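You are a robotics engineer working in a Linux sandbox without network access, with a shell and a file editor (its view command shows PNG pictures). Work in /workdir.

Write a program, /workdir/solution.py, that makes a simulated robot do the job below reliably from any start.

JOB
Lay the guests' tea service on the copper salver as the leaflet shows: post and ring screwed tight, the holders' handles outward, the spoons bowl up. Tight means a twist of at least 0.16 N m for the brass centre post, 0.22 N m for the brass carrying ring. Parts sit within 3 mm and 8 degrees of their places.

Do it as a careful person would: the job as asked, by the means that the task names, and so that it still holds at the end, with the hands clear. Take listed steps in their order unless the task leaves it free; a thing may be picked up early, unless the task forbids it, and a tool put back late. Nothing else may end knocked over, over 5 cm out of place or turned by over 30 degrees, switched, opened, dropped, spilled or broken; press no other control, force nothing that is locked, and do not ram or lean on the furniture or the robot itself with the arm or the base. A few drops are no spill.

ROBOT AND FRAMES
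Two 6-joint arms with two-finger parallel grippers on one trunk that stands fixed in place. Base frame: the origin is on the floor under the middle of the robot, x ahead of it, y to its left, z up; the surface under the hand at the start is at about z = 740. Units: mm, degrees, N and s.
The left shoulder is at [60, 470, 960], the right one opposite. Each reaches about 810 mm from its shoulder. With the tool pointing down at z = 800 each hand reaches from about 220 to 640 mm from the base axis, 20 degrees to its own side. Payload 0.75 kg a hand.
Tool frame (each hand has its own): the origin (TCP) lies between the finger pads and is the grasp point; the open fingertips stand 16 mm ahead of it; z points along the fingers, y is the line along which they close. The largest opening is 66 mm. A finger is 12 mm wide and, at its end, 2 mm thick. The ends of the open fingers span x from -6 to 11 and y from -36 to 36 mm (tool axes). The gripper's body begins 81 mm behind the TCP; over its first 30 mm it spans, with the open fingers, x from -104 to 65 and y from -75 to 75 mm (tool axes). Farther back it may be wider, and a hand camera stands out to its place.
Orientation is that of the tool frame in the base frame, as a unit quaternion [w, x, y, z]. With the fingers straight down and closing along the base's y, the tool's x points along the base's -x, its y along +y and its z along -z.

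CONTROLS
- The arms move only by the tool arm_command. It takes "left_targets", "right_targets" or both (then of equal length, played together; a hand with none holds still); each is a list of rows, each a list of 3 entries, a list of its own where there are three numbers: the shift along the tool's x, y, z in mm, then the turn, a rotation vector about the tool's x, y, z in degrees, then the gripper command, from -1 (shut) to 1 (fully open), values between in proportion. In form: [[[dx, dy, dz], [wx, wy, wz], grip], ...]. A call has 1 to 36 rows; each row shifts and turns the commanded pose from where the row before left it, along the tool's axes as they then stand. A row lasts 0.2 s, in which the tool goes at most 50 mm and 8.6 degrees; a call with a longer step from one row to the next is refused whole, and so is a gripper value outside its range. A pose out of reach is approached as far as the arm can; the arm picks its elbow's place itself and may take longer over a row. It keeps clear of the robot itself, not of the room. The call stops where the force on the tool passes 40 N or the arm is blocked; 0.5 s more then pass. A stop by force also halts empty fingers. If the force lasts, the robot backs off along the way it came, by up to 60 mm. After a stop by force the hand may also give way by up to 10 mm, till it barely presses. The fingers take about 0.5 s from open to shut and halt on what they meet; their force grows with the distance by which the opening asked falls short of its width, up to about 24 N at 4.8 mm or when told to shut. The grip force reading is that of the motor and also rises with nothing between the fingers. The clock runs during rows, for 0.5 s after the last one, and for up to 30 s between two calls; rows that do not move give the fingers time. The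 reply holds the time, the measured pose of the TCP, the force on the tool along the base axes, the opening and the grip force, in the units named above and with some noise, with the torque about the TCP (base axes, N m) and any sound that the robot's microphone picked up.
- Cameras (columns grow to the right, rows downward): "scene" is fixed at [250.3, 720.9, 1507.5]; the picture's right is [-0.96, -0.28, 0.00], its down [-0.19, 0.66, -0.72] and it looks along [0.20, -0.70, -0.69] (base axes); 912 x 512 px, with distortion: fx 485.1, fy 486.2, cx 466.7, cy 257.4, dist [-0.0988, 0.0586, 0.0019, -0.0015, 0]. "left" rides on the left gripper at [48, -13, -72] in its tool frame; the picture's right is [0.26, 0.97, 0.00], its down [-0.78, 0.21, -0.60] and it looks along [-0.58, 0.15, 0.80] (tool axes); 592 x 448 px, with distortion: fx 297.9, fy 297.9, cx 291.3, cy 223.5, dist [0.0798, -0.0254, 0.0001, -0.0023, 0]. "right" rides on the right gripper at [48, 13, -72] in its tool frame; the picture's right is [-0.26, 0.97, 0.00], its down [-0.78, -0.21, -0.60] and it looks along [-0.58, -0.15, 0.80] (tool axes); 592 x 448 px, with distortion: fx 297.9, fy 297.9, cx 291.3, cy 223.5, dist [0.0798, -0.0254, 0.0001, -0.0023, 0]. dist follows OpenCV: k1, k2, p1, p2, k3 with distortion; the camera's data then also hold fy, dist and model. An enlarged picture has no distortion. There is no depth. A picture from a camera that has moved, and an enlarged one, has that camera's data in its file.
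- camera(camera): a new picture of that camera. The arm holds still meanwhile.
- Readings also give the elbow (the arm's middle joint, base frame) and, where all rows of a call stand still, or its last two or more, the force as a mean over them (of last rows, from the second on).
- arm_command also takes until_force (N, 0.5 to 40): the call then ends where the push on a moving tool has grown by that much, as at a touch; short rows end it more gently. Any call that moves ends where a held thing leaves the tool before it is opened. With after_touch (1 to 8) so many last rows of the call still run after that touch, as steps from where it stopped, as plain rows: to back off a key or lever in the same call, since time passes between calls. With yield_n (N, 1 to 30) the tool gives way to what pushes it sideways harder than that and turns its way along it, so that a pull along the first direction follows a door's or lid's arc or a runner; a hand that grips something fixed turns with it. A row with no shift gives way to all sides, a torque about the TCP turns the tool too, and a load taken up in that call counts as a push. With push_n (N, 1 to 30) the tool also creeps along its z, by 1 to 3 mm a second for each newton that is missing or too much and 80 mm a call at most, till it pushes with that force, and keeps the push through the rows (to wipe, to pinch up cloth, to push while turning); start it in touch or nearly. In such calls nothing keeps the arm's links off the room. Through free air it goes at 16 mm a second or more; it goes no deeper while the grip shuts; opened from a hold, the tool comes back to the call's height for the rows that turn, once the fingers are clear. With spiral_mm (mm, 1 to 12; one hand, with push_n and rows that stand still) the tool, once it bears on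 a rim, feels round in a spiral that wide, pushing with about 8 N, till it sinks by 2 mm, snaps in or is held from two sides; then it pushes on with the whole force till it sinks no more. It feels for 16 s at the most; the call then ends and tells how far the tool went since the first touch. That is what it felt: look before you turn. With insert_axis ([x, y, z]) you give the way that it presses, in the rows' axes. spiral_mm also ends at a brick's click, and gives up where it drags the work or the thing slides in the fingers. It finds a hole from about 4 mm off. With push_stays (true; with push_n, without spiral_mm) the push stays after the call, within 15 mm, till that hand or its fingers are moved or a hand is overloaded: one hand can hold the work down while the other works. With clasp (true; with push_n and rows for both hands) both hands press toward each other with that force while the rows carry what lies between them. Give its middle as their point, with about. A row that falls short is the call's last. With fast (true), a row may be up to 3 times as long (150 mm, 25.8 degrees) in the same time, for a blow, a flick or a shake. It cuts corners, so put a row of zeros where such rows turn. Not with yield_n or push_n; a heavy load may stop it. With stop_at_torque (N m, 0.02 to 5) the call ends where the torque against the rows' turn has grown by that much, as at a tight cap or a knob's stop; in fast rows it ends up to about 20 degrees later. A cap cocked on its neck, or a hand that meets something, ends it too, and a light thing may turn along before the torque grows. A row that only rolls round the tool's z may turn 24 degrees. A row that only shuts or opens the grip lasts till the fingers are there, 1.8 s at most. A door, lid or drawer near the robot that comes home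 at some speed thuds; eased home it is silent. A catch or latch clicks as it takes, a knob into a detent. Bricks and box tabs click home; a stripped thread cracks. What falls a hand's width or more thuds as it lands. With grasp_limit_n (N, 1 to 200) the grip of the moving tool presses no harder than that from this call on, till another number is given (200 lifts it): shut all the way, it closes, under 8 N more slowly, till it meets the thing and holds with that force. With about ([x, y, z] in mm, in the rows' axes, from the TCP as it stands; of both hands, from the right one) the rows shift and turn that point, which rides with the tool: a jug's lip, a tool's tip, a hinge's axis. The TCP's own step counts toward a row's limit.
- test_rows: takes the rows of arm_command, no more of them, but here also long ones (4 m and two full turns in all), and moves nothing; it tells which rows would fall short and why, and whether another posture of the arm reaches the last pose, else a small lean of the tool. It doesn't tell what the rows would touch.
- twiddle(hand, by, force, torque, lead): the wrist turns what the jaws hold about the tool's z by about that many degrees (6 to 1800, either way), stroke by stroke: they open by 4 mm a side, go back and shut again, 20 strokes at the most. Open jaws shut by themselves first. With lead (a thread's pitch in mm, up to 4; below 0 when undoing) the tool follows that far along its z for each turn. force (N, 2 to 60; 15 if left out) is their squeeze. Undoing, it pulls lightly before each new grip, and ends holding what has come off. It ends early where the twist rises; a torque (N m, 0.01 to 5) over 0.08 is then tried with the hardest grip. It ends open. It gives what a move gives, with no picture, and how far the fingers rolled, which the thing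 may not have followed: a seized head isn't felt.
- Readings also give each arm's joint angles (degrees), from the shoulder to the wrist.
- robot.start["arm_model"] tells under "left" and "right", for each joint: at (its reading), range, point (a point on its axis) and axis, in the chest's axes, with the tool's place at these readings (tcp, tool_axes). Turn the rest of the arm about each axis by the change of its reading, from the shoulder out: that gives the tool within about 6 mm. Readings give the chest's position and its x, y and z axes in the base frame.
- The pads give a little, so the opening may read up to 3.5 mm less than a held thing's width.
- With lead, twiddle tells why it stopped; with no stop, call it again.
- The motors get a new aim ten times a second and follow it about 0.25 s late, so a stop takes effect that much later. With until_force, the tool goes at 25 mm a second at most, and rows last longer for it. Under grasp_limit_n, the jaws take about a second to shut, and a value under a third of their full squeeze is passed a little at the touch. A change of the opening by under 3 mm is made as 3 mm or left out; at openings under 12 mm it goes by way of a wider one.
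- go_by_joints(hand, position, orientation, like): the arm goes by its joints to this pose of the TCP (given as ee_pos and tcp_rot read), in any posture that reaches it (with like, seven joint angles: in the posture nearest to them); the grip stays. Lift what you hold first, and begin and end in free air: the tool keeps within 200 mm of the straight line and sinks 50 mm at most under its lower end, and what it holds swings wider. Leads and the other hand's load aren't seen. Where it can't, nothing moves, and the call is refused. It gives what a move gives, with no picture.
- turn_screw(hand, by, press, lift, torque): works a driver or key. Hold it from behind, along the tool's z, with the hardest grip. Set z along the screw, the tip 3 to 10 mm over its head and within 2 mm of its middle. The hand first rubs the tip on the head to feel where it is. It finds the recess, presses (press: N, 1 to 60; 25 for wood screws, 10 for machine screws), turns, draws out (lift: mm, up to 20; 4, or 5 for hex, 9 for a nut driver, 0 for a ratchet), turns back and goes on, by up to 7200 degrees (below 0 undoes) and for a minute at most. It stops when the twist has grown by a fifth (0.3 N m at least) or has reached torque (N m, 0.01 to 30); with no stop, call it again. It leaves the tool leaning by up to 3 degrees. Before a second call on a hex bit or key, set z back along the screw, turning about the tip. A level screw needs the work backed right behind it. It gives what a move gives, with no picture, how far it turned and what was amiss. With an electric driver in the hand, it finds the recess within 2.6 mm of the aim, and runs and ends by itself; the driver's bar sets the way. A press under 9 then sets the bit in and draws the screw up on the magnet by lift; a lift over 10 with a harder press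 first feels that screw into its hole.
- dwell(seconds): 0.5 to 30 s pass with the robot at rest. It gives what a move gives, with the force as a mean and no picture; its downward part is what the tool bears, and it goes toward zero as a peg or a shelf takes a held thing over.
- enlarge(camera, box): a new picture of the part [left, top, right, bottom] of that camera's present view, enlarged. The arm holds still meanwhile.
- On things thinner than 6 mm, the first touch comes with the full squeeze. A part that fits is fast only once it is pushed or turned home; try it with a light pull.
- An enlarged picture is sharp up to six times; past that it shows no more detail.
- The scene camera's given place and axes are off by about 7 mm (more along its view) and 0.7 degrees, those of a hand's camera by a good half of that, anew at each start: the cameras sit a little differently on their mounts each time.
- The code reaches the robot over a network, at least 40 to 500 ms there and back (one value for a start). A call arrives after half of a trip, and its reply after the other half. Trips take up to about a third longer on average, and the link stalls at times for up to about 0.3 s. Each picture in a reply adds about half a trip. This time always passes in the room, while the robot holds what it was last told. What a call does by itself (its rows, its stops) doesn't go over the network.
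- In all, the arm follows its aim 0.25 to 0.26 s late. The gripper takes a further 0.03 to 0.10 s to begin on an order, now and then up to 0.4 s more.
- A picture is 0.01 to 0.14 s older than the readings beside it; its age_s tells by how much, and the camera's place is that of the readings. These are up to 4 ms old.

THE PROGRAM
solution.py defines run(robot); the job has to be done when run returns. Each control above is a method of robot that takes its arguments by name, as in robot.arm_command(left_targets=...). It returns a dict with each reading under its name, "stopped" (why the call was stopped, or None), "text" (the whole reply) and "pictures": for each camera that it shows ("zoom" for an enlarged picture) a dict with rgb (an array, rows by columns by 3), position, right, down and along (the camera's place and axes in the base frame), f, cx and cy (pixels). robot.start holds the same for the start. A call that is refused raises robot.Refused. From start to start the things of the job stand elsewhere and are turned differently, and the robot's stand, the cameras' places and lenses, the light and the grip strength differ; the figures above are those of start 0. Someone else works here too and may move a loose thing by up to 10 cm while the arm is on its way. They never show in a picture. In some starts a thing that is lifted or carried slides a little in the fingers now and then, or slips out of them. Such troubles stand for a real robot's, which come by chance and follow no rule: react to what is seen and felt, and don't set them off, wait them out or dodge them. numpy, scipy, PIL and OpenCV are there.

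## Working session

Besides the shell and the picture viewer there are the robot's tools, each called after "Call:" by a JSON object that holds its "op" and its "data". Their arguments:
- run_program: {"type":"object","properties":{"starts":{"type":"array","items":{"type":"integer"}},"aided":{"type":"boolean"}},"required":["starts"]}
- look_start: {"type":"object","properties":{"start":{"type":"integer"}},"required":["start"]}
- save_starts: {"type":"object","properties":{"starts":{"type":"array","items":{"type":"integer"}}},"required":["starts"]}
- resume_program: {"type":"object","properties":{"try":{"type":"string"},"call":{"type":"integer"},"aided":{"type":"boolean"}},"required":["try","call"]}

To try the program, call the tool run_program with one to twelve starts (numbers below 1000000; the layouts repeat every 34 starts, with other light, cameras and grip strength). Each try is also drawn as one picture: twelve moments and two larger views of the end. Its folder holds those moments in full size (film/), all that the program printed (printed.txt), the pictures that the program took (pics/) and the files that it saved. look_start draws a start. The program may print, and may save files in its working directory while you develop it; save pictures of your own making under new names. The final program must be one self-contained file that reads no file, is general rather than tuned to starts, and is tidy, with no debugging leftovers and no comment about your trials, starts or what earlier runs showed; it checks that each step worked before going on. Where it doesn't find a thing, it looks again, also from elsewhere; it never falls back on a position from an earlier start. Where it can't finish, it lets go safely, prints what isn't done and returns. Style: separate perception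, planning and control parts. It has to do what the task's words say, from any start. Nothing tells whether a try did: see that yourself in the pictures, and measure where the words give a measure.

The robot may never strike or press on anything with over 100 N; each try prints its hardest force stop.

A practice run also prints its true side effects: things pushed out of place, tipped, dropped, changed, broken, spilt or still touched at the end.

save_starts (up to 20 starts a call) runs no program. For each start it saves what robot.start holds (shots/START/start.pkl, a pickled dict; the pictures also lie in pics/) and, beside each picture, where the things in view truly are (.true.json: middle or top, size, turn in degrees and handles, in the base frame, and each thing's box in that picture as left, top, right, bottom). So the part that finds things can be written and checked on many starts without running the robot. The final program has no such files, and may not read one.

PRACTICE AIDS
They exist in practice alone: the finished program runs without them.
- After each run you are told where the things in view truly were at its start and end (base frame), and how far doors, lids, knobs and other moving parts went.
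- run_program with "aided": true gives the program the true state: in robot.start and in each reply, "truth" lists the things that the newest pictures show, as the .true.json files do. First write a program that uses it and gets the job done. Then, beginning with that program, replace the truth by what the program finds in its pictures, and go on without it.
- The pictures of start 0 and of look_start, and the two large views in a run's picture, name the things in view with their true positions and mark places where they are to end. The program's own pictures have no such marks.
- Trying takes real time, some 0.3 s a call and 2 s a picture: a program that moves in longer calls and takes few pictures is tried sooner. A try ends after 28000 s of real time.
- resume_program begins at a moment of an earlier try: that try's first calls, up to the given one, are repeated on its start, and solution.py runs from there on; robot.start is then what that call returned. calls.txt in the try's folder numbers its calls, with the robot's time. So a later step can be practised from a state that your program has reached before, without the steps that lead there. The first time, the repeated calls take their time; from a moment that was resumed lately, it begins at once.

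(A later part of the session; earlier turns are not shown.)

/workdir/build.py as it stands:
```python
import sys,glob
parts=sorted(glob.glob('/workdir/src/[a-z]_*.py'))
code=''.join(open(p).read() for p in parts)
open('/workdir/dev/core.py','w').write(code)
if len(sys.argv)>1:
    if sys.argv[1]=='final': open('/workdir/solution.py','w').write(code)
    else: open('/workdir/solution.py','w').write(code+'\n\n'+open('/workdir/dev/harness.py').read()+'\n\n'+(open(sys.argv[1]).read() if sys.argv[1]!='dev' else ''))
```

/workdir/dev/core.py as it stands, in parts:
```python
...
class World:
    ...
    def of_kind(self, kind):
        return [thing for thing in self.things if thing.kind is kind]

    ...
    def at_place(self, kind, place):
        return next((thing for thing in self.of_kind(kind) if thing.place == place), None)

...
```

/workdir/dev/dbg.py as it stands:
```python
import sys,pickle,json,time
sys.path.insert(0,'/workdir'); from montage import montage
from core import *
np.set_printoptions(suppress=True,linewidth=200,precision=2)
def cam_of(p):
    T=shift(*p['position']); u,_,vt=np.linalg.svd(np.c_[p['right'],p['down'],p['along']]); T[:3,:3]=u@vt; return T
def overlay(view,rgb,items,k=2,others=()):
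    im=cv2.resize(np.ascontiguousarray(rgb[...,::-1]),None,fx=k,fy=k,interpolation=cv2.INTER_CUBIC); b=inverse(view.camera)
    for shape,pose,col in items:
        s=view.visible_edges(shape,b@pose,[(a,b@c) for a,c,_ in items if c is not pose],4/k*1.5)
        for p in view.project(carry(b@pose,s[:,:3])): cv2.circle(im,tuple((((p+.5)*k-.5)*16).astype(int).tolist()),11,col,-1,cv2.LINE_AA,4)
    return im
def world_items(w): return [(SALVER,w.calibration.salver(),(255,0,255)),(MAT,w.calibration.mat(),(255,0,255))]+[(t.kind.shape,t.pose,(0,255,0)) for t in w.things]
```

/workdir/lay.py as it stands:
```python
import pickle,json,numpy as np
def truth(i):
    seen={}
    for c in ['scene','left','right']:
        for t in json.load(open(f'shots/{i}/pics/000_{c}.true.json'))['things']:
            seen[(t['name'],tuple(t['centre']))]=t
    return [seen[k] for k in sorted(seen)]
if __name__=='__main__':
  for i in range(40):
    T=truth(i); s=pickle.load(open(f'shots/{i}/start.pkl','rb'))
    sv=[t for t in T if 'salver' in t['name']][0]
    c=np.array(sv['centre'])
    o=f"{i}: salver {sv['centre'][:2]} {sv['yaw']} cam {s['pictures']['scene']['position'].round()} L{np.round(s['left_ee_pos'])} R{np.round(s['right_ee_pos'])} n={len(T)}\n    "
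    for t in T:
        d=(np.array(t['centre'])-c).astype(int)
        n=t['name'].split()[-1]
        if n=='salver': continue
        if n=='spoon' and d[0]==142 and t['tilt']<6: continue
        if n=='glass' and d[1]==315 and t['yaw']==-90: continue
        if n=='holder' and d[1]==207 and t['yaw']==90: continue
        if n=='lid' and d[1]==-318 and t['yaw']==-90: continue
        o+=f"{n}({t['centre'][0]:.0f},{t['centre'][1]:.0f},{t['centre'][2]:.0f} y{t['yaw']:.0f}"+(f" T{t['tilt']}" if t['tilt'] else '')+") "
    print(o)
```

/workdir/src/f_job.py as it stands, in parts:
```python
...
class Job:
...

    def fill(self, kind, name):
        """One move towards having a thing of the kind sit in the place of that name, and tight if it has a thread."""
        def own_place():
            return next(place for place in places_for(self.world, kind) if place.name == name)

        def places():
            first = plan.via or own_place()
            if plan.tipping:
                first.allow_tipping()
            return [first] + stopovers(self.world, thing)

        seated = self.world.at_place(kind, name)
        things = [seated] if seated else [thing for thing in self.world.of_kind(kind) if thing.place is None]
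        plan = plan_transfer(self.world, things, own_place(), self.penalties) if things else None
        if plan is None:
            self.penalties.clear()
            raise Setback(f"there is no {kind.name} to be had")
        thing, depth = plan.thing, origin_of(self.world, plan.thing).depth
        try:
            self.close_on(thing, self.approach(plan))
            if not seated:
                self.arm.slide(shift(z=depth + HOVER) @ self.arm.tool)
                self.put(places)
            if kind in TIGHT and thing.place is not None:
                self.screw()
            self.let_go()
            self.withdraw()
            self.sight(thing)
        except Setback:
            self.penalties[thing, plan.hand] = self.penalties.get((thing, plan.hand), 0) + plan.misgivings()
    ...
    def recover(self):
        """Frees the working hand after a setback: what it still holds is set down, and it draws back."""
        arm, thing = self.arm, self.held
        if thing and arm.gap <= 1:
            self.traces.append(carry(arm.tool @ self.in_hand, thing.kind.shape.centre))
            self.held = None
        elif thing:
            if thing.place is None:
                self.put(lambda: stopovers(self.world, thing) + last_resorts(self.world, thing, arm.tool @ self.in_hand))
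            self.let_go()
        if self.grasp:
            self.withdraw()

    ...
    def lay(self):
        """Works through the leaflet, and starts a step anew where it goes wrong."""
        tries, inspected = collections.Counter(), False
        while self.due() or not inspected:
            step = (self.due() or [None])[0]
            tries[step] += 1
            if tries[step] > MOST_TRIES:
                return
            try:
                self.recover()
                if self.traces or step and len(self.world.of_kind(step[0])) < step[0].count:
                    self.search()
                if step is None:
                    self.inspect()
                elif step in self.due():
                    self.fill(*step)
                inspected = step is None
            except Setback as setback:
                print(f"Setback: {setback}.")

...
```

```bash
cd /workdir; python3 - <<'E'
p='/workdir/src/f_job.py'; s=open(p).read()
s=s.replace('''                if self.traces or step and len(self.world.of_kind(step[0])) < step[0].count:
''','''                if self.traces or step and not self.candidates(*step):
''').replace('''        seated = self.world.at_place(kind, name)
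        things = [seated] if seated else [thing for thing in self.world.of_kind(kind) if thing.place is None]
        plan =''','''        things = self.candidates(kind, name)
        plan =''').replace("            if not seated:\n","            if thing.place is None:\n").replace('''    def fill(self, kind, name):''','''    def candidates(self, kind, name):
        """The thing that sits in a place, if one does, or else those that may be put there."""
        seated = self.world.at_place(kind, name)
        return [seated] if seated else [thing for thing in self.world.of_kind(kind) if thing.place is None]

    def fill(self, kind, name):''')
open(p,'w').write(s)
E
python3 build.py dev; cd dev; python3 t3.py 0 2 7 2>&1 | cut -c1-700; cd ..; python3 lay.py | cut -c1-200 | head -40
```

```text
post 36 0.0; dish 23 0.0; ring 374 0.2; holder 1796 2.0; glass 47 0.0; lid 67 0.0; spoon 210 0.1; 
0 [485.  70.]:  |pos 0R~5.1(w28,5°) 0L1.0(w28,0°) |dis 0L0.5(w18,30°) |rin 0R~8.6(w7,45°) 0L3.9(w7,5°) |hol 0L6.0(w3,35°) 3L~4.6(w56,30°) 3R0.3(w56,15°) 1L0.7(w56,15°) 2L0.4(w56,10°) |gla 0L2.4(w42,60°) 3L1.8(w42,52°) 1L0.0(w57,0°) 2L0.0(w57,0°) |lid 0R0.8(w13,52°) 3R0.2(w13,15°) 1R2.7(w13,60°) 2R0.2(w13,20°) |spo 0R~8.1(w5,45°) 0L1.6(w5,5°) 1R~7.0(w5,40°) 1L1.5(w5,5°) 3R2.5(w5,52°) 2R1.6(w5,25°) 52 s
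2 [385. 120.]:  |pos 0R~4.0(w28,0°) 0L0.0(w28,0°) |dis 0L0.1(w18,0°) |rin 0R~4.0(w7,0°) 0L0.0(w7,0°) |hol 3L0.8(w56,10°) 0L0.4(w56,10°) 2L0.7(w56,15°) 1L0.4(w56,30°) |gla 3L0.0(w57,0°) 0L0.0(w57,0°) 2L0.0(w57,0°) 1L1.1(w57,35°) |lid 3R0.1(w13,10°) 0R0.6(w13,45°) 2R0.2(w13,20°) 1R~4.0(w13,0°) 1L0.0(w13,0°) |spo 0L1.7(w5,35°) 1L2.3(w5,40°) 3R1.6(w5,40°) 2R1.2(w5,5°) 34 s
7 [435. 120.]:  |pos 0R~4.0(w28,5°) 0L0.0(w28,0°) |dis 0L0.1(w18,0°) |rin 0R~11.0(w40,52°) 0L0.0(w7,0°) |hol 0L0.8(w56,10°) 3L1.1(w56,5°) 1L0.5(w56,10°) 2L~5.1(w56,25°) 2R0.7(w56,40°) |gla 0L0.0(w57,0°) 3L0.0(w57,0°) 1L0.0(w57,0°) 2L0.0(w57,0°) |lid 0R0.8(w13,52°) 3R0.2(w13,20°) 1R~4.0(w13,0°) 1L0.0(w13,0°) 2R0.3(w13,25°) |spo 0L2.1(w5,40°) 1L2.9(w5,52°) 3R3.0(w5,40°) 2R1.4(w5,20°) 43 s
0: salver [485.0, 70.0] -90.0 cam [ 250.  721. 1508.] L[ 288.   14. 1047.] R[ 325. -341. 1090.] n=16
    glass(352,373,795 y-81) lid(534,-326,758 y93) lid(607,-323,758 y92) dish(383,-135,769 y-90) 
1: salver [485.0, 120.0] -90.0 cam [  21.  850. 1395.] L[349.  42. 960.] R[ 400. -354. 1022.] n=16
    glass(365,533,783 y26) holder(332,309,774 y138) lid(346,-213,770 y20) lid(448,-162,770 y23) lid(619,-289,758 y89) dish(327,-95,767 y-4 T27) 
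2: salver [385.0, 120.0] -90.0 cam [-224. -549. 1413.] L[ 287.   19. 1042.] R[ 408. -383. 1059.] n=16
    glass(226,560,765 y-168 T86) lid(246,-224,770 y-69) lid(347,-193,770 y-88) lid(356,-266,761 y2 T7) dish(253,-77,769 y-4) 
3: salver [485.0, 220.0] -90.0 cam [ 260. 1016. 1464.] L[ 336.  106. 1030.] R[ 332. -118.  998.] n=16
    glass(332,669,765 y11 T86) lid(380,-106,770 y13) lid(493,-181,758 y-81) dish(339,22,769 y74) 
4: salver [485.0, 220.0] -90.0 cam [ 156. 1049. 1420.] L[ 371.  191. 1021.] R[ 321. -146. 1021.] n=16
    glass(367,672,765 y167 T86) glass(681,645,765 y-22 T86) holder(349,413,774 y58) lid(318,-96,765 y98 T21) lid(444,-178,758 y-177) dish(372,26,769 y-19) 
5: salver [385.0, 70.0] -90.0 cam [ -74. -494. 1622.] L[351.  20. 969.] R[ 322. -393. 1033.] n=16
    glass(229,515,765 y-153 T86) dish(283,-135,769 y-90) 
6: salver [485.0, 120.0] -90.0 cam [  56. 1094. 1624.] L[342.  84. 985.] R[ 339. -245. 1082.] n=16
    glass(360,426,795 y-143) lid(320,-226,766 y83 T23) lid(430,-253,766 y65 T25) lid(590,-271,758 y89) dish(383,-85,769 y-90) 
7: salver [435.0, 120.0] -90.0 cam [  99. -503. 1651.] L[ 379.  642. 1030.] R[ 434. -407. 1056.] n=16
    glass(319,504,783 y-40) holder(257,302,763 y-173 T25) lid(274,-212,767 y48 T29) lid(403,-218,770 y-96) lid(489,-289,758 y16) dish(294,-64,769 y-89) 
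8: salver [485.0, 120.0] -90.0 cam [ 163.  742. 1600.] L[346.  66. 960.] R[ 350. -228. 1061.] n=16
    glass(367,475,795 y-31) lid(315,-183,765 y78 T19) lid(399,-205,770 y93) lid(579,-286,758 y-42) dish(383,-85,769 y-90) 
9: salver [485.0, 120.0] -90.0 cam [ 214.  617. 1589.] L[ 280.   71. 1054.] R[ 406. -304.  992.] n=16
    lid(353,-198,770 y-24) lid(525,-273,758 y-5) dish(324,-70,766 y149 T23) 
10: salver [485.0, 70.0] -90.0 cam [  96.  655. 1685.] L[ 389.  623. 1041.] R[ 398. -325. 1018.] n=16
    glass(346,512,765 y174 T86) dish(383,-135,769 y-90) 
11: salver [485.0, 170.0] -90.0 cam [-331.  825. 1831.] L[ 356.  679. 1008.] R[ 377. -231. 1044.] n=16
    glass(343,612,765 y175 T86) lid(360,-129,770 y-178) lid(448,-106,770 y-1) lid(458,-244,758 y-54) lid(618,-246,758 y-111) dish(353,-24,769 y88) 
12: salver [485.0, 120.0] -90.0 cam [ 235. -480. 1666.] L[ 286.   32. 1039.] R[ 470. -349. 1012.] n=16
    glass(369,386,795 y-44) holder(365,296,774 y-176) lid(371,-224,770 y-77) lid(576,-281,758 y158) dish(441,-82,769 y-179) 
13: salver [385.0, 170.0] -90.0 cam [ -60.  837. 1510.] L[ 343.   82. 1020.] R[ 343. -239. 1041.] n=16
    glass(264,602,765 y176 T86) glass(638,466,765 y90 T86) lid(260,-164,770 y-61) dish(242,-30,769 y76) 
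14: salver [485.0, 70.0] -90.0 cam [ 207.  818. 1474.] L[347.  62. 994.] R[ 359. -356. 1012.] n=16
    glass(325,473,783 y-91) lid(321,-252,766 y-149 T24) dish(352,-148,769 y164) 
15: salver [535.0, 170.0] -90.0 cam [-139. 1176. 1562.] L[ 343.   81. 1015.] R[ 356. -219. 1046.] n=16
    glass(377,618,765 y-1 T86) holder(404,363,774 y120) lid(362,-119,764 y0 T17) lid(472,-235,758 y123) dish(433,-35,769 y-90) 
16: salver [385.0, 170.0] -90.0 cam [-145. -474. 1495.] L[ 340.   92. 1023.] R[ 389. -230. 1002.] n=16
    glass(280,615,765 y175 T86) lid(251,-165,770 y-19) lid(344,-241,758 y71) dish(236,-56,769 y-173) 
17: salver [385.0, 120.0] -90.0 cam [-388. 1377. 1793.] L[350.  35. 986.] R[ 414. -398. 1087.] n=16
    glass(233,516,783 y99) holder(247,305,774 y-22) lid(222,-227,766 y-44 T25) lid(414,-290,758 y67) dish(283,-85,769 y-90) 
18: salver [435.0, 70.0] -90.0 cam [ -115. -1048.  2139.] L[350.  29. 959.] R[ 304. -344. 1038.] n=16
    glass(289,514,765 y0 T86) lid(337,-225,770 y169) lid(371,-334,758 y-100) lid(474,-329,758 y74) dish(333,-135,769 y-90) 
19: salver [435.0, 170.0] -90.0 cam [ 270.  815. 1499.] L[ 283.   59. 1056.] R[ 368. -259. 1085.] n=16
    lid(265,-141,765 y-97 T19) lid(348,-154,770 y-12) lid(495,-227,758 y17) dish(377,-26,769 y89) 
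```

Call:
{"op": "run_program", "data": {"starts": [2,7,0,4]}}

```text
start 2: the program ran to its end; ended at 284 s after 116 calls; force stops 0; side effects: service post is still touched; picture: runs/026_start2/film.png
truly, at the start (base frame, mm): copper service salver middle [385.0, 120.0, 774.0], turned -90.0 degrees; copper sugar dish middle [253.0, -77.0, 769.0], turned -4.0 degrees; copper glass holder middle [266.0, 327.0, 774.0], turned 90.0 degrees; blue-rimmed tea glass middle [226.0, 560.0, 765.0], turned -168.0 degrees; copper glass lid middle [246.0, -224.0, 770.0], turned -69.0 degrees; guest spoon middle [527.0, -15.0, 804.0], turned -90.0 degrees; copper glass holder middle [352.0, 327.0, 774.0], turned 90.0 degrees; blue-rimmed tea glass middle [352.0, 435.0, 795.0], turned -90.0 degrees; copper glass lid middle [356.0, -266.0, 761.0], turned 2.0 degrees; guest spoon middle [527.0, -57.0, 804.0], turned -90.0 degrees; copper glass holder middle [438.0, 327.0, 774.0], turned 90.0 degrees; blue-rimmed tea glass middle [438.0, 435.0, 795.0], turned -90.0 degrees; copper glass lid middle [347.0, -193.0, 770.0], turned -88.0 degrees; guest spoon middle [527.0, -99.0, 804.0], turned -90.0 degrees; copper glass holder middle [524.0, 327.0, 774.0], turned 90.0 degrees; blue-rimmed tea glass middle [524.0, 435.0, 795.0], turned -90.0 degrees
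truly, at the end (base frame, mm): copper service salver middle [385.0, 120.0, 774.0], turned -90.0 degrees; copper sugar dish middle [253.0, -77.0, 769.0], turned -4.0 degrees; copper glass holder middle [266.0, 327.0, 774.0], turned 90.0 degrees; blue-rimmed tea glass middle [226.0, 560.0, 765.0], turned -168.0 degrees; copper glass lid middle [246.0, -224.0, 770.0], turned -69.0 degrees; guest spoon middle [527.0, -15.0, 804.0], turned -90.0 degrees; copper glass holder middle [352.0, 327.0, 774.0], turned 90.0 degrees; blue-rimmed tea glass middle [293.0, 428.0, 795.0], turned -90.0 degrees; copper glass lid middle [356.0, -266.0, 761.0], turned 2.0 degrees; guest spoon middle [527.0, -57.0, 804.0], turned -90.0 degrees; copper glass holder middle [438.0, 327.0, 774.0], turned 90.0 degrees; blue-rimmed tea glass middle [438.0, 435.0, 795.0], turned -90.0 degrees; copper glass lid middle [347.0, -193.0, 770.0], turned -88.0 degrees; guest spoon middle [527.0, -99.0, 804.0], turned -90.0 degrees; copper glass holder middle [524.0, 327.0, 774.0], turned 90.0 degrees; blue-rimmed tea glass middle [524.0, 435.0, 795.0], turned -90.0 degrees

start 7: the program ran to its end; ended at 1619 s after 941 calls; force stops 2, the hardest at 42 N; side effects: service lid is still touched; service ring is still touched; picture: runs/026_start7/film.png
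truly, at the start (base frame, mm): copper service salver middle [435.0, 120.0, 774.0], turned -90.0 degrees; copper sugar dish middle [294.0, -64.0, 769.0], turned -89.0 degrees; copper glass holder middle [257.0, 302.0, 763.0], turned -173.0 degrees; blue-rimmed tea glass middle [319.0, 504.0, 783.0], turned -40.0 degrees; copper glass lid middle [274.0, -212.0, 767.0], turned 48.0 degrees; guest spoon middle [577.0, -15.0, 804.0], turned -90.0 degrees; copper glass holder middle [402.0, 327.0, 774.0], turned 90.0 degrees; blue-rimmed tea glass middle [402.0, 435.0, 795.0], turned -90.0 degrees; copper glass lid middle [489.0, -289.0, 758.0], turned 16.0 degrees; guest spoon middle [577.0, -57.0, 804.0], turned -90.0 degrees; copper glass holder middle [488.0, 327.0, 774.0], turned 90.0 degrees; blue-rimmed tea glass middle [488.0, 435.0, 795.0], turned -90.0 degrees; copper glass lid middle [403.0, -218.0, 770.0], turned -96.0 degrees; guest spoon middle [577.0, -99.0, 804.0], turned -90.0 degrees; copper glass holder middle [574.0, 327.0, 774.0], turned 90.0 degrees; blue-rimmed tea glass middle [574.0, 435.0, 795.0], turned -90.0 degrees
truly, at the end (base frame, mm): copper service salver middle [310.0, 11.0, 774.0], turned -103.0 degrees; copper sugar dish middle [311.0, 11.0, 861.0], turned 11.0 degrees; copper glass holder middle [221.0, 33.0, 778.0], turned 167.0 degrees; blue-rimmed tea glass middle [233.0, 30.0, 811.0], turned 91.0 degrees; copper glass lid middle [387.0, -7.0, 866.0], turned -82.0 degrees; guest spoon middle [577.0, -16.0, 804.0], turned -90.0 degrees; copper glass holder middle [400.0, -10.0, 778.0], turned -13.0 degrees; blue-rimmed tea glass middle [330.0, 89.0, 811.0], turned 106.0 degrees; copper glass lid middle [489.0, -289.0,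 758.0], turned 16.0 degrees; guest spoon middle [577.0, -58.0, 804.0], turned -90.0 degrees; copper glass holder middle [289.0, -78.0, 778.0], turned -103.0 degrees; blue-rimmed tea glass middle [292.0, -66.0, 811.0], turned -146.0 degrees; copper glass lid middle [350.0, 1.0, 885.0], turned -111.0 degrees; guest spoon middle [577.0, -100.0, 804.0], turned -90.0 degrees; copper glass holder middle [332.0, 100.0, 778.0], turned 76.0 degrees; blue-rimmed tea glass middle [388.0, -7.0, 811.0], turned 122.0 degrees

start 0: the program ran to its end; ended at 567 s after 332 calls; force stops 0; side effects: none; picture: runs/026_start0/film.png
truly, at the start (base frame, mm): copper service salver middle [485.0, 70.0, 774.0], turned -90.0 degrees; copper sugar dish middle [383.0, -135.0, 769.0], turned -90.0 degrees; copper glass holder middle [366.0, 277.0, 774.0], turned 90.0 degrees; blue-rimmed tea glass middle [352.0, 373.0, 795.0], turned -81.0 degrees; copper glass lid middle [366.0, -248.0, 770.0], turned -90.0 degrees; guest spoon middle [627.0, -65.0, 804.0], turned -90.0 degrees; copper glass holder middle [452.0, 277.0, 774.0], turned 90.0 degrees; blue-rimmed tea glass middle [452.0, 385.0, 795.0], turned -90.0 degrees; copper glass lid middle [607.0, -323.0, 758.0], turned 92.0 degrees; guest spoon middle [627.0, -107.0, 804.0], turned -90.0 degrees; copper glass holder middle [538.0, 277.0, 774.0], turned 90.0 degrees; blue-rimmed tea glass middle [538.0, 385.0, 795.0], turned -90.0 degrees; copper glass lid middle [534.0, -326.0, 758.0], turned 93.0 degrees; guest spoon middle [627.0, -149.0, 804.0], turned -90.0 degrees; copper glass holder middle [624.0, 277.0, 774.0], turned 90.0 degrees; blue-rimmed tea glass middle [624.0, 385.0, 795.0], turned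 -90.0 degrees
truly, at the end (base frame, mm): copper service salver middle [488.0, 69.0, 774.0], turned -91.0 degrees; copper sugar dish middle [487.0, 68.0, 861.0], turned 8.0 degrees; copper glass holder middle [366.0, 276.0, 774.0], turned 90.0 degrees; blue-rimmed tea glass middle [352.0, 373.0, 795.0], turned -81.0 degrees; copper glass lid middle [366.0, -248.0, 770.0], turned -90.0 degrees; guest spoon middle [627.0, -65.0, 804.0], turned -90.0 degrees; copper glass holder middle [452.0, 276.0, 774.0], turned 90.0 degrees; blue-rimmed tea glass middle [452.0, 385.0, 795.0], turned -90.0 degrees; copper glass lid middle [607.0, -323.0, 758.0], turned 92.0 degrees; guest spoon middle [627.0, -107.0, 804.0], turned -90.0 degrees; copper glass holder middle [538.0, 276.0, 774.0], turned 90.0 degrees; blue-rimmed tea glass middle [538.0, 385.0, 795.0], turned -90.0 degrees; copper glass lid middle [534.0, -326.0, 758.0], turned 93.0 degrees; guest spoon middle [627.0, -149.0, 804.0], turned -90.0 degrees; copper glass holder middle [624.0, 276.0, 774.0], turned 90.0 degrees; blue-rimmed tea glass middle [624.0, 385.0, 795.0], turned -90.0 degrees

start 4: the program ran to its end; ended at 350 s after 178 calls; force stops 0; side effects: service post is still touched; picture: runs/026_start4/film.png
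truly, at the start (base frame, mm): copper service salver middle [485.0, 220.0, 774.0], turned -90.0 degrees; copper sugar dish middle [372.0, 26.0, 769.0], turned -19.0 degrees; copper glass holder middle [349.0, 413.0, 774.0], turned 58.0 degrees; blue-rimmed tea glass middle [367.0, 672.0, 765.0], turned 167.0 degrees; copper glass lid middle [318.0, -96.0, 765.0], turned 98.0 degrees; guest spoon middle [627.0, 85.0, 804.0], turned -90.0 degrees; copper glass holder middle [452.0, 427.0, 774.0], turned 90.0 degrees; blue-rimmed tea glass middle [452.0, 535.0, 795.0], turned -90.0 degrees; copper glass lid middle [444.0, -178.0, 758.0], turned -177.0 degrees; guest spoon middle [627.0, 43.0, 804.0], turned -90.0 degrees; copper glass holder middle [538.0, 427.0, 774.0], turned 90.0 degrees; blue-rimmed tea glass middle [538.0, 535.0, 795.0], turned -90.0 degrees; copper glass lid middle [538.0, -98.0, 770.0], turned -90.0 degrees; guest spoon middle [627.0, 1.0, 804.0], turned -90.0 degrees; copper glass holder middle [624.0, 427.0, 774.0], turned 90.0 degrees; blue-rimmed tea glass middle [681.0, 645.0, 765.0], turned -22.0 degrees
truly, at the end (base frame, mm): copper service salver middle [485.0, 220.0, 774.0], turned -90.0 degrees; copper sugar dish middle [372.0, 26.0, 769.0], turned -19.0 degrees; copper glass holder middle [349.0, 413.0, 774.0], turned 58.0 degrees; blue-rimmed tea glass middle [367.0, 672.0, 765.0], turned 167.0 degrees; copper glass lid middle [318.0, -96.0, 765.0], turned 98.0 degrees; guest spoon middle [627.0, 85.0, 804.0], turned -90.0 degrees; copper glass holder middle [452.0, 427.0, 774.0], turned 90.0 degrees; blue-rimmed tea glass middle [452.0, 535.0, 795.0], turned -90.0 degrees; copper glass lid middle [444.0, -178.0, 758.0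], turned -177.0 degrees; guest spoon middle [627.0, 43.0, 804.0], turned -90.0 degrees; copper glass holder middle [538.0, 427.0, 774.0], turned 90.0 degrees; blue-rimmed tea glass middle [538.0, 535.0, 795.0], turned -90.0 degrees; copper glass lid middle [538.0, -98.0, 770.0], turned -90.0 degrees; guest spoon middle [627.0, 1.0, 804.0], turned -90.0 degrees; copper glass holder middle [624.0, 427.0, 774.0], turned 90.0 degrees; blue-rimmed tea glass middle [681.0, 645.0, 765.0], turned -22.0 degrees
```

```bash
cd /workdir; cat > dev/lg.sh <<'E'
#!/bin/bash
# lg.sh RUN [brief|mid|all] [from] [to]
f=/workdir/runs/$1/out.txt; m=${2:-brief}
case $m in
brief) p='FILL|PLACE|SETBACK|RECOG|    T |VANISH|NOT SEEN|  ! |Trace|Error|  File|DUE|Not done|laid|Giving|end$|LOWER';;
mid) p='FILL|PLACE|SETBACK|RECOG|    T |VANISH|  ! |Trace|Error|  File|DUE|Not done|laid|Giving|end$|LOWER|plan|held|seated|refine|grip|release|False';;
all) p='.';;
esac
awk -v a=${3:-0} -v b=${4:-99999} '{ if (match($0,/^\[[0-9]+ /)) n=substr($0,2,RLENGTH-2)+0; if (n>=a && n<=b) print }' $f | grep -E "$p" | sed -e 's/np.float64//g; s/np.int64//g; s/array//g; s/  */ /g; s/ [0-9]*c\]/]/' | cut -c1-${W:-170}
E
chmod +x dev/lg.sh; for s in 2 4 0; do echo == $s; dev/lg.sh 026_start$s | grep -v ' T ' | head -40; done
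```

```text
== 2
[43 95s] PLACE spoon None off [ 4.9 -101.1 -5.3] tilt 5.3 yaw 47
[43 95s] PLACE spoon None off [ -24.8 -130.7 -5.3] tilt 5.3 yaw 45
[43 95s] PLACE spoon None off [ -53.9 -160.3 -5.7] tilt 5.6 yaw 45
[43 95s] PLACE spoon None off [ -84.6 -186.8 -4.6] tilt 3.1 yaw 49
[43 95s] RECOGNISE [-200. -445.] [262. 485.] False 18 views; missing ['glass'] 
[75 203s] RECOGNISE [-200. -445.] [262. 485.] False 30 views; missing ['glass']
[91 251s] SETBACK the left arm refused: row 2 steps farther than a row can; nothing moved
[91 251s] FILL post 0
[105 278s] SETBACK there is no way to put the post down
[106 278s] SETBACK there is no way to put the post down
[107 278s] SETBACK there is no way to put the post down
[108 278s] SETBACK there is no way to put the post down
[109 278s] SETBACK there is no way to put the post down
[110 278s] SETBACK there is no way to put the post down
[111 278s] SETBACK there is no way to put the post down
[112 278s] SETBACK there is no way to put the post down
[113 278s] SETBACK there is no way to put the post down
[114 278s] SETBACK there is no way to put the post down
[115 278s] SETBACK there is no way to put the post down
[116 278s] SETBACK there is no way to put the post down
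Not done: 1 x post, 1 x dish, 1 x ring, 4 x holder, 4 x glass, 4 x lid, 4 x spoon
[116 278s] end
== 4
[48 116s] PLACE spoon None off [ -24.8 -131.3 -5.3] tilt 3.1 yaw 19
[48 116s] PLACE spoon None off [ -54.7 -160.8 -5.7] tilt 3.8 yaw 51
[48 116s] PLACE spoon None off [ -84.3 -190.5 -4.5] tilt 4.4 yaw 51
[48 116s] RECOGNISE [-200. -445.] [262. 485.] False 19 views; missing ['spoon'] 
[83 230s] PLACE spoon None off [ 4.4 -101.4 -4.6] tilt 5.7 yaw 44
[83 230s] RECOGNISE [-200. -445.] [262. 485.] False 31 views; missing [] 
[83 230s] FILL post 0
[120 297s] LOWER short -0.4
[125 302s] PLACE post None off [-132.6 -256.9 -11.6] tilt 0.5 yaw -5
[125 302s] FILL post 0
[145 328s] SETBACK the left arm refused: row 2 steps farther than a row can; nothing moved
[148 331s] SETBACK the left arm refused: row 2 steps farther than a row can; nothing moved
[151 333s] SETBACK the left arm refused: row 2 steps farther than a row can; nothing moved
[154 335s] SETBACK the left arm refused: row 2 steps farther than a row can; nothing moved
[157 336s] SETBACK the left arm refused: row 2 steps farther than a row can; nothing moved
[160 338s] SETBACK the left arm refused: row 2 steps farther than a row can; nothing moved
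[163 340s] SETBACK the left arm refused: row 2 steps farther than a row can; nothing moved
[166 342s] SETBACK the left arm refused: row 2 steps farther than a row can; nothing moved
[169 344s] SETBACK the left arm refused: row 2 steps farther than a row can; nothing moved
[172 346s] SETBACK the left arm refused: row 2 steps farther than a row can; nothing moved
[175 348s] SETBACK the left arm refused: row 2 steps farther than a row can; nothing moved
[178 350s] SETBACK the left arm refused: row 2 steps farther than a row can; nothing moved
Not done: 1 x post, 1 x dish, 1 x ring, 4 x holder, 4 x glass, 4 x lid, 4 x spoon
[178 350s] end
== 0
[48 99s] PLACE spoon None off [ 5.1 -100.9 -4.3] tilt 5.8 yaw 46
[48 99s] PLACE spoon None off [ -24.6 -131. -4.9] tilt 6.9 yaw 41
[48 99s] PLACE spoon None off [ -54.3 -160.2 -4.8] tilt 5.7 yaw 40
[48 99s] PLACE spoon None off [ -84.5 -190.8 -4.7] tilt 5.1 yaw 43
[48 99s] RECOGNISE [-200. -445.] [262. 485.] False 19 views; missing [] 
[48 99s] FILL post 0
[79 174s] LOWER short -2.1
[84 179s] PLACE post None off [-131.7 -111.9 -12.1] tilt 0.2 yaw 1
[84 179s] FILL post 0
[108 221s] LOWER short 3.4
[141 266s] SETBACK the left arm refused: row 1 steps farther than a row can; nothing moved
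[144 271s] FILL post 0
[219 379s] SETBACK the left arm refused: row 1 steps farther than a row can; nothing moved
[222 384s] FILL post 0
[245 417s] SETBACK the left arm refused: row 1 steps farther than a row can; nothing moved
[248 422s] FILL post 0
[270 452s] PLACE post 0 off [ 1.5 -1.1 -2.5] tilt 0.2 yaw -51
[270 452s] FILL dish 0
[296 499s] LOWER short 0.1
[301 503s] PLACE dish 0 off [-0.3 -0.1 -0.4] tilt 0.5 yaw -60
[301 503s] FILL ring 0
[325 554s] LOWER short -0.7
[330 559s] PLACE ring None off [-113. -170.2 -146.7] tilt 99.1 yaw 61
[330 559s] FILL ring 0
[330 559s] SETBACK there is no ring to be had
[330 559s] FILL ring 0
[330 559s] SETBACK there is no ring to be had
[330 559s] FILL ring 0
[330 559s] SETBACK there is no ring to be had
[330 559s] FILL ring 0
[330 559s] SETBACK there is no ring to be had
[330 559s] FILL ring 0
[330 559s] SETBACK there is no ring to be had
[330 559s] FILL ring 0
[330 559s] SETBACK there is no ring to be had
[330 559s] FILL ring 0
[330 559s] SETBACK there is no ring to be had
[330 559s] FILL ring 0
[330 559s] SETBACK there is no ring to be had
[330 559s] FILL ring 0
```

```bash
cd /workdir; dev/lg.sh 026_start7 | grep -v ' T ' | tail -n +5 | awk '!/SETBACK/ || c++<40' | cut -c1-150 | head -130
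```

```text
[45 116s] RECOGNISE [-200. -445.] [262. 485.] False 18 views; missing [] 
[45 116s] FILL post 0
[75 196s] LOWER short -0.5
[80 202s] PLACE post None off [-130.8 -100.3 -12.2] tilt 0.4 yaw 22
[80 202s] FILL post 0
[103 248s] LOWER short 4.2
[230 431s] PLACE post 0 off [ 0.3 -0.2 -1.3] tilt 0.3 yaw -168
[230 431s] FILL dish 0
[261 488s] LOWER short 0.6
[266 492s] PLACE dish 0 off [ 0. 0.3 -0.3] tilt 0.6 yaw 1
[266 492s] FILL ring 0
[293 551s] LOWER short 0.1
[298 556s] PLACE ring None off [-127.4 -140.7 -126.1] tilt 0.5 yaw -119
[298 556s] FILL ring 0
[327 614s] LOWER short -0.4
[332 619s] PLACE ring None off [-128. -140.1 -126.6] tilt 1.6 yaw 1
[332 619s] FILL ring 0
[362 668s] LOWER short 4.1
[509 878s] PLACE ring 0 off [-0.9 -0.7 -2.1] tilt 0.6 yaw -178
[509 878s] FILL holder 0
[531 924s] LOWER short -0.5
[536 929s] PLACE holder 0 off [ 1.3 -0.2 -2.1] tilt 2.6 yaw -2
[536 929s] FILL holder 3
[558 975s] LOWER short -0.6
[563 980s] PLACE holder 3 off [-0.6 -0.7 -0.9] tilt 0.6 yaw -0
[563 980s] FILL holder 1
[586 1021s] LOWER short -0.3
[591 1026s] PLACE holder 1 off [-0.2 -0.8 -1. ] tilt 1.4 yaw 0
[591 1026s] FILL holder 2
[612 1067s] LOWER short -0.2
[617 1072s] PLACE holder None off [117.2 -94.9 -4.8] tilt 2.2 yaw -31
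[617 1072s] FILL holder 2
[637 1113s] LOWER short -0.7
[642 1118s] PLACE holder 2 off [-0.9 -0.9 -0.9] tilt 0.3 yaw 0
[642 1118s] FILL glass 0
[665 1163s] LOWER short -1.7
[670 1168s] PLACE glass 0 off [ 1.2 -0.7 -1.9] tilt 0.5 yaw -75
[670 1168s] FILL glass 3
[696 1218s] LOWER short -0.9
[701 1222s] PLACE glass 3 off [-0.5 0. -0.9] tilt 0.7 yaw -90
[701 1222s] FILL glass 1
[723 1268s] LOWER short -0.5
[728 1272s] PLACE glass 1 off [-0.3 -0.6 -0.8] tilt 0.5 yaw 105
[728 1272s] FILL glass 2
[749 1312s] LOWER short -1.0
[754 1317s] PLACE glass 2 off [-0.4 -0.2 -1.4] tilt 0.1 yaw 105
[754 1317s] FILL lid 0
[786 1374s] LOWER short -0.8
[791 1380s] PLACE lid 0 off [-0.8 1.7 -1.4] tilt 0.5 yaw -22
[791 1380s] FILL lid 3
[812 1418s] LOWER short -1.0
[817 1423s] PLACE lid 3 off [-0.1 -1.5 -0.4] tilt 1.0 yaw -135
[817 1423s] FILL lid 1
[840 1462s] LOWER short -0.7
[845 1467s] PLACE lid None off [ 80.4 -119.3 -98.8] tilt 0.2 yaw 106
[845 1467s] FILL lid 1
[858 1494s] SETBACK the left arm refused: row 6 steps farther than a row can; nothing moved
[867 1510s] LOWER short -1.9
[871 1515s] FILL lid 1
[892 1552s] LOWER short 3.6
[905 1571s] LOWER short 3.2
[915 1588s] held lid NOT SEEN sup 0.44 [[111.0, 250.0]] gap 11.6
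[917 1591s] held lid NOT SEEN sup 0.47 [[158.0, 332.0]] gap 11.6
[919 1593s] held lid NOT SEEN sup 0.43 [[112.0, 254.0]] gap 11.6
[921 1596s] held lid NOT SEEN sup 0.43 [[111.0, 252.0]] gap 11.6
[922 1598s] SETBACK the lid doesn't come to rest over its place
[923 1598s] held lid NOT SEEN sup 0.43 [[85.0, 191.0]] gap 11.6
[926 1605s] ! arm_command stopped in row 10 (left hand): the force on the tool passed its limit at 42 N (the readings are from after the stop); the co
[926 1605s] SETBACK the left arm was stopped: stopped in row 10 (left hand): the force on the tool passed its limit at 42 N (the readings are from aft
[930 1611s] ! arm_command stopped in row 9 (left hand): the force on the tool passed its limit at 42 N (the readings are from after the stop); the com
[930 1611s] SETBACK the left arm was stopped: stopped in row 9 (left hand): the force on the tool passed its limit at 42 N (the readings are from afte
[931 1611s] SETBACK there is no way to put the lid down
[932 1611s] SETBACK there is no way to put the lid down
[933 1611s] SETBACK there is no way to put the lid down
[934 1611s] SETBACK there is no way to put the lid down
[935 1611s] SETBACK there is no way to put the lid down
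[936 1611s] SETBACK there is no way to put the lid down
[937 1611s] SETBACK there is no way to put the lid down
[938 1611s] SETBACK there is no way to put the lid down
[939 1611s] SETBACK there is no way to put the lid down
[940 1611s] SETBACK there is no way to put the lid down
[941 1611s] SETBACK there is no way to put the lid down
Not done: 2 x lid, 4 x spoon
[941 1611s] end
```

View /workdir/runs/026_start7/film.png

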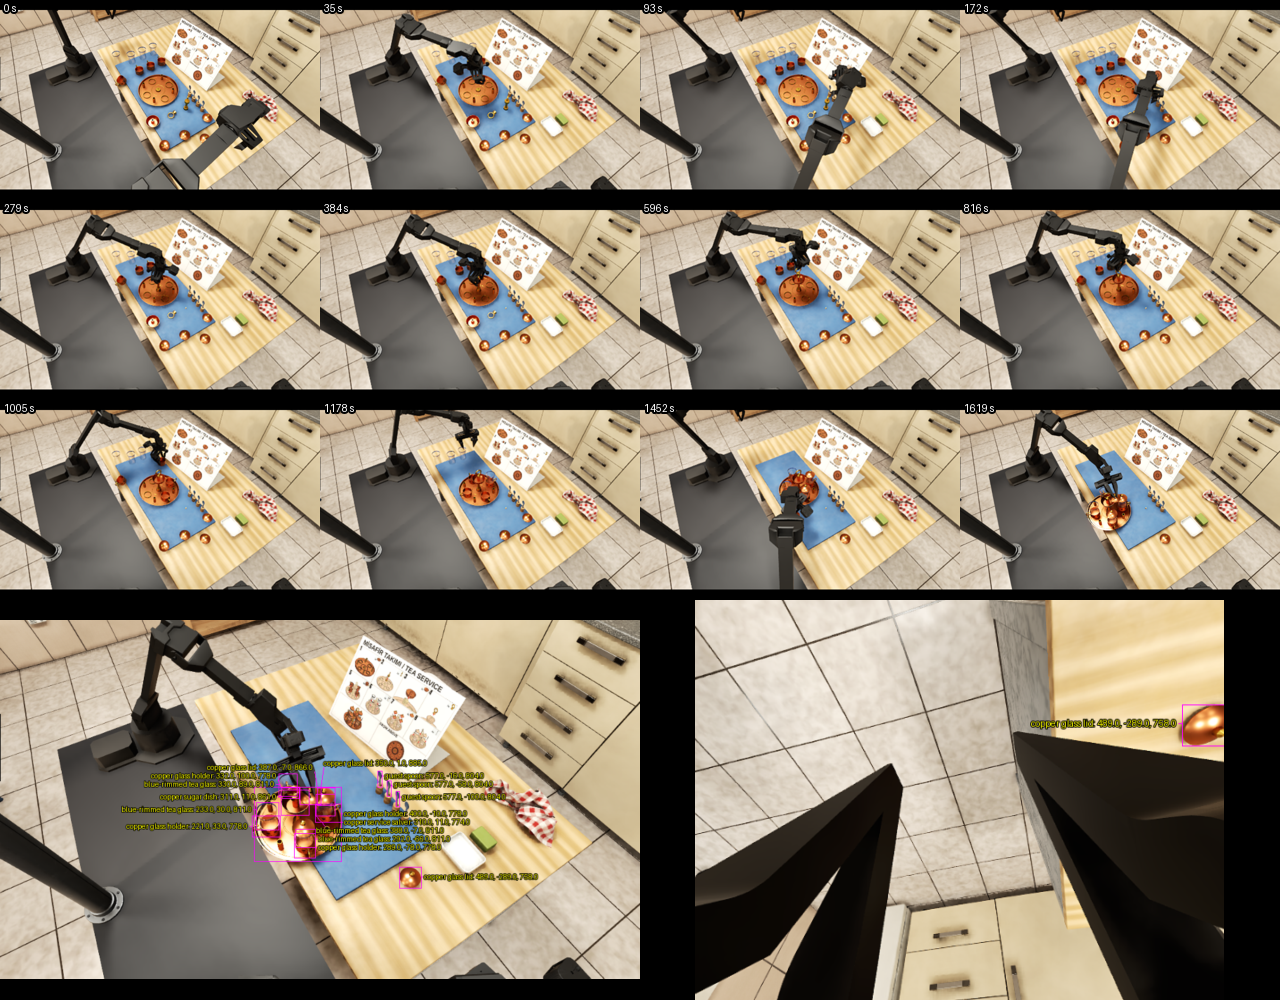

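```bash
cd /workdir; wc -l src/*.py; ls runs | tail -8
```

```text
   187 src/a_geometry.py
   320 src/b_models.py
   568 src/c_perception.py
   464 src/d_planning.py
   185 src/e_control.py
   399 src/f_job.py
  2123 total
022_start2
023_start2
024_start2
025_start2
026_start0
026_start2
026_start4
026_start7
```

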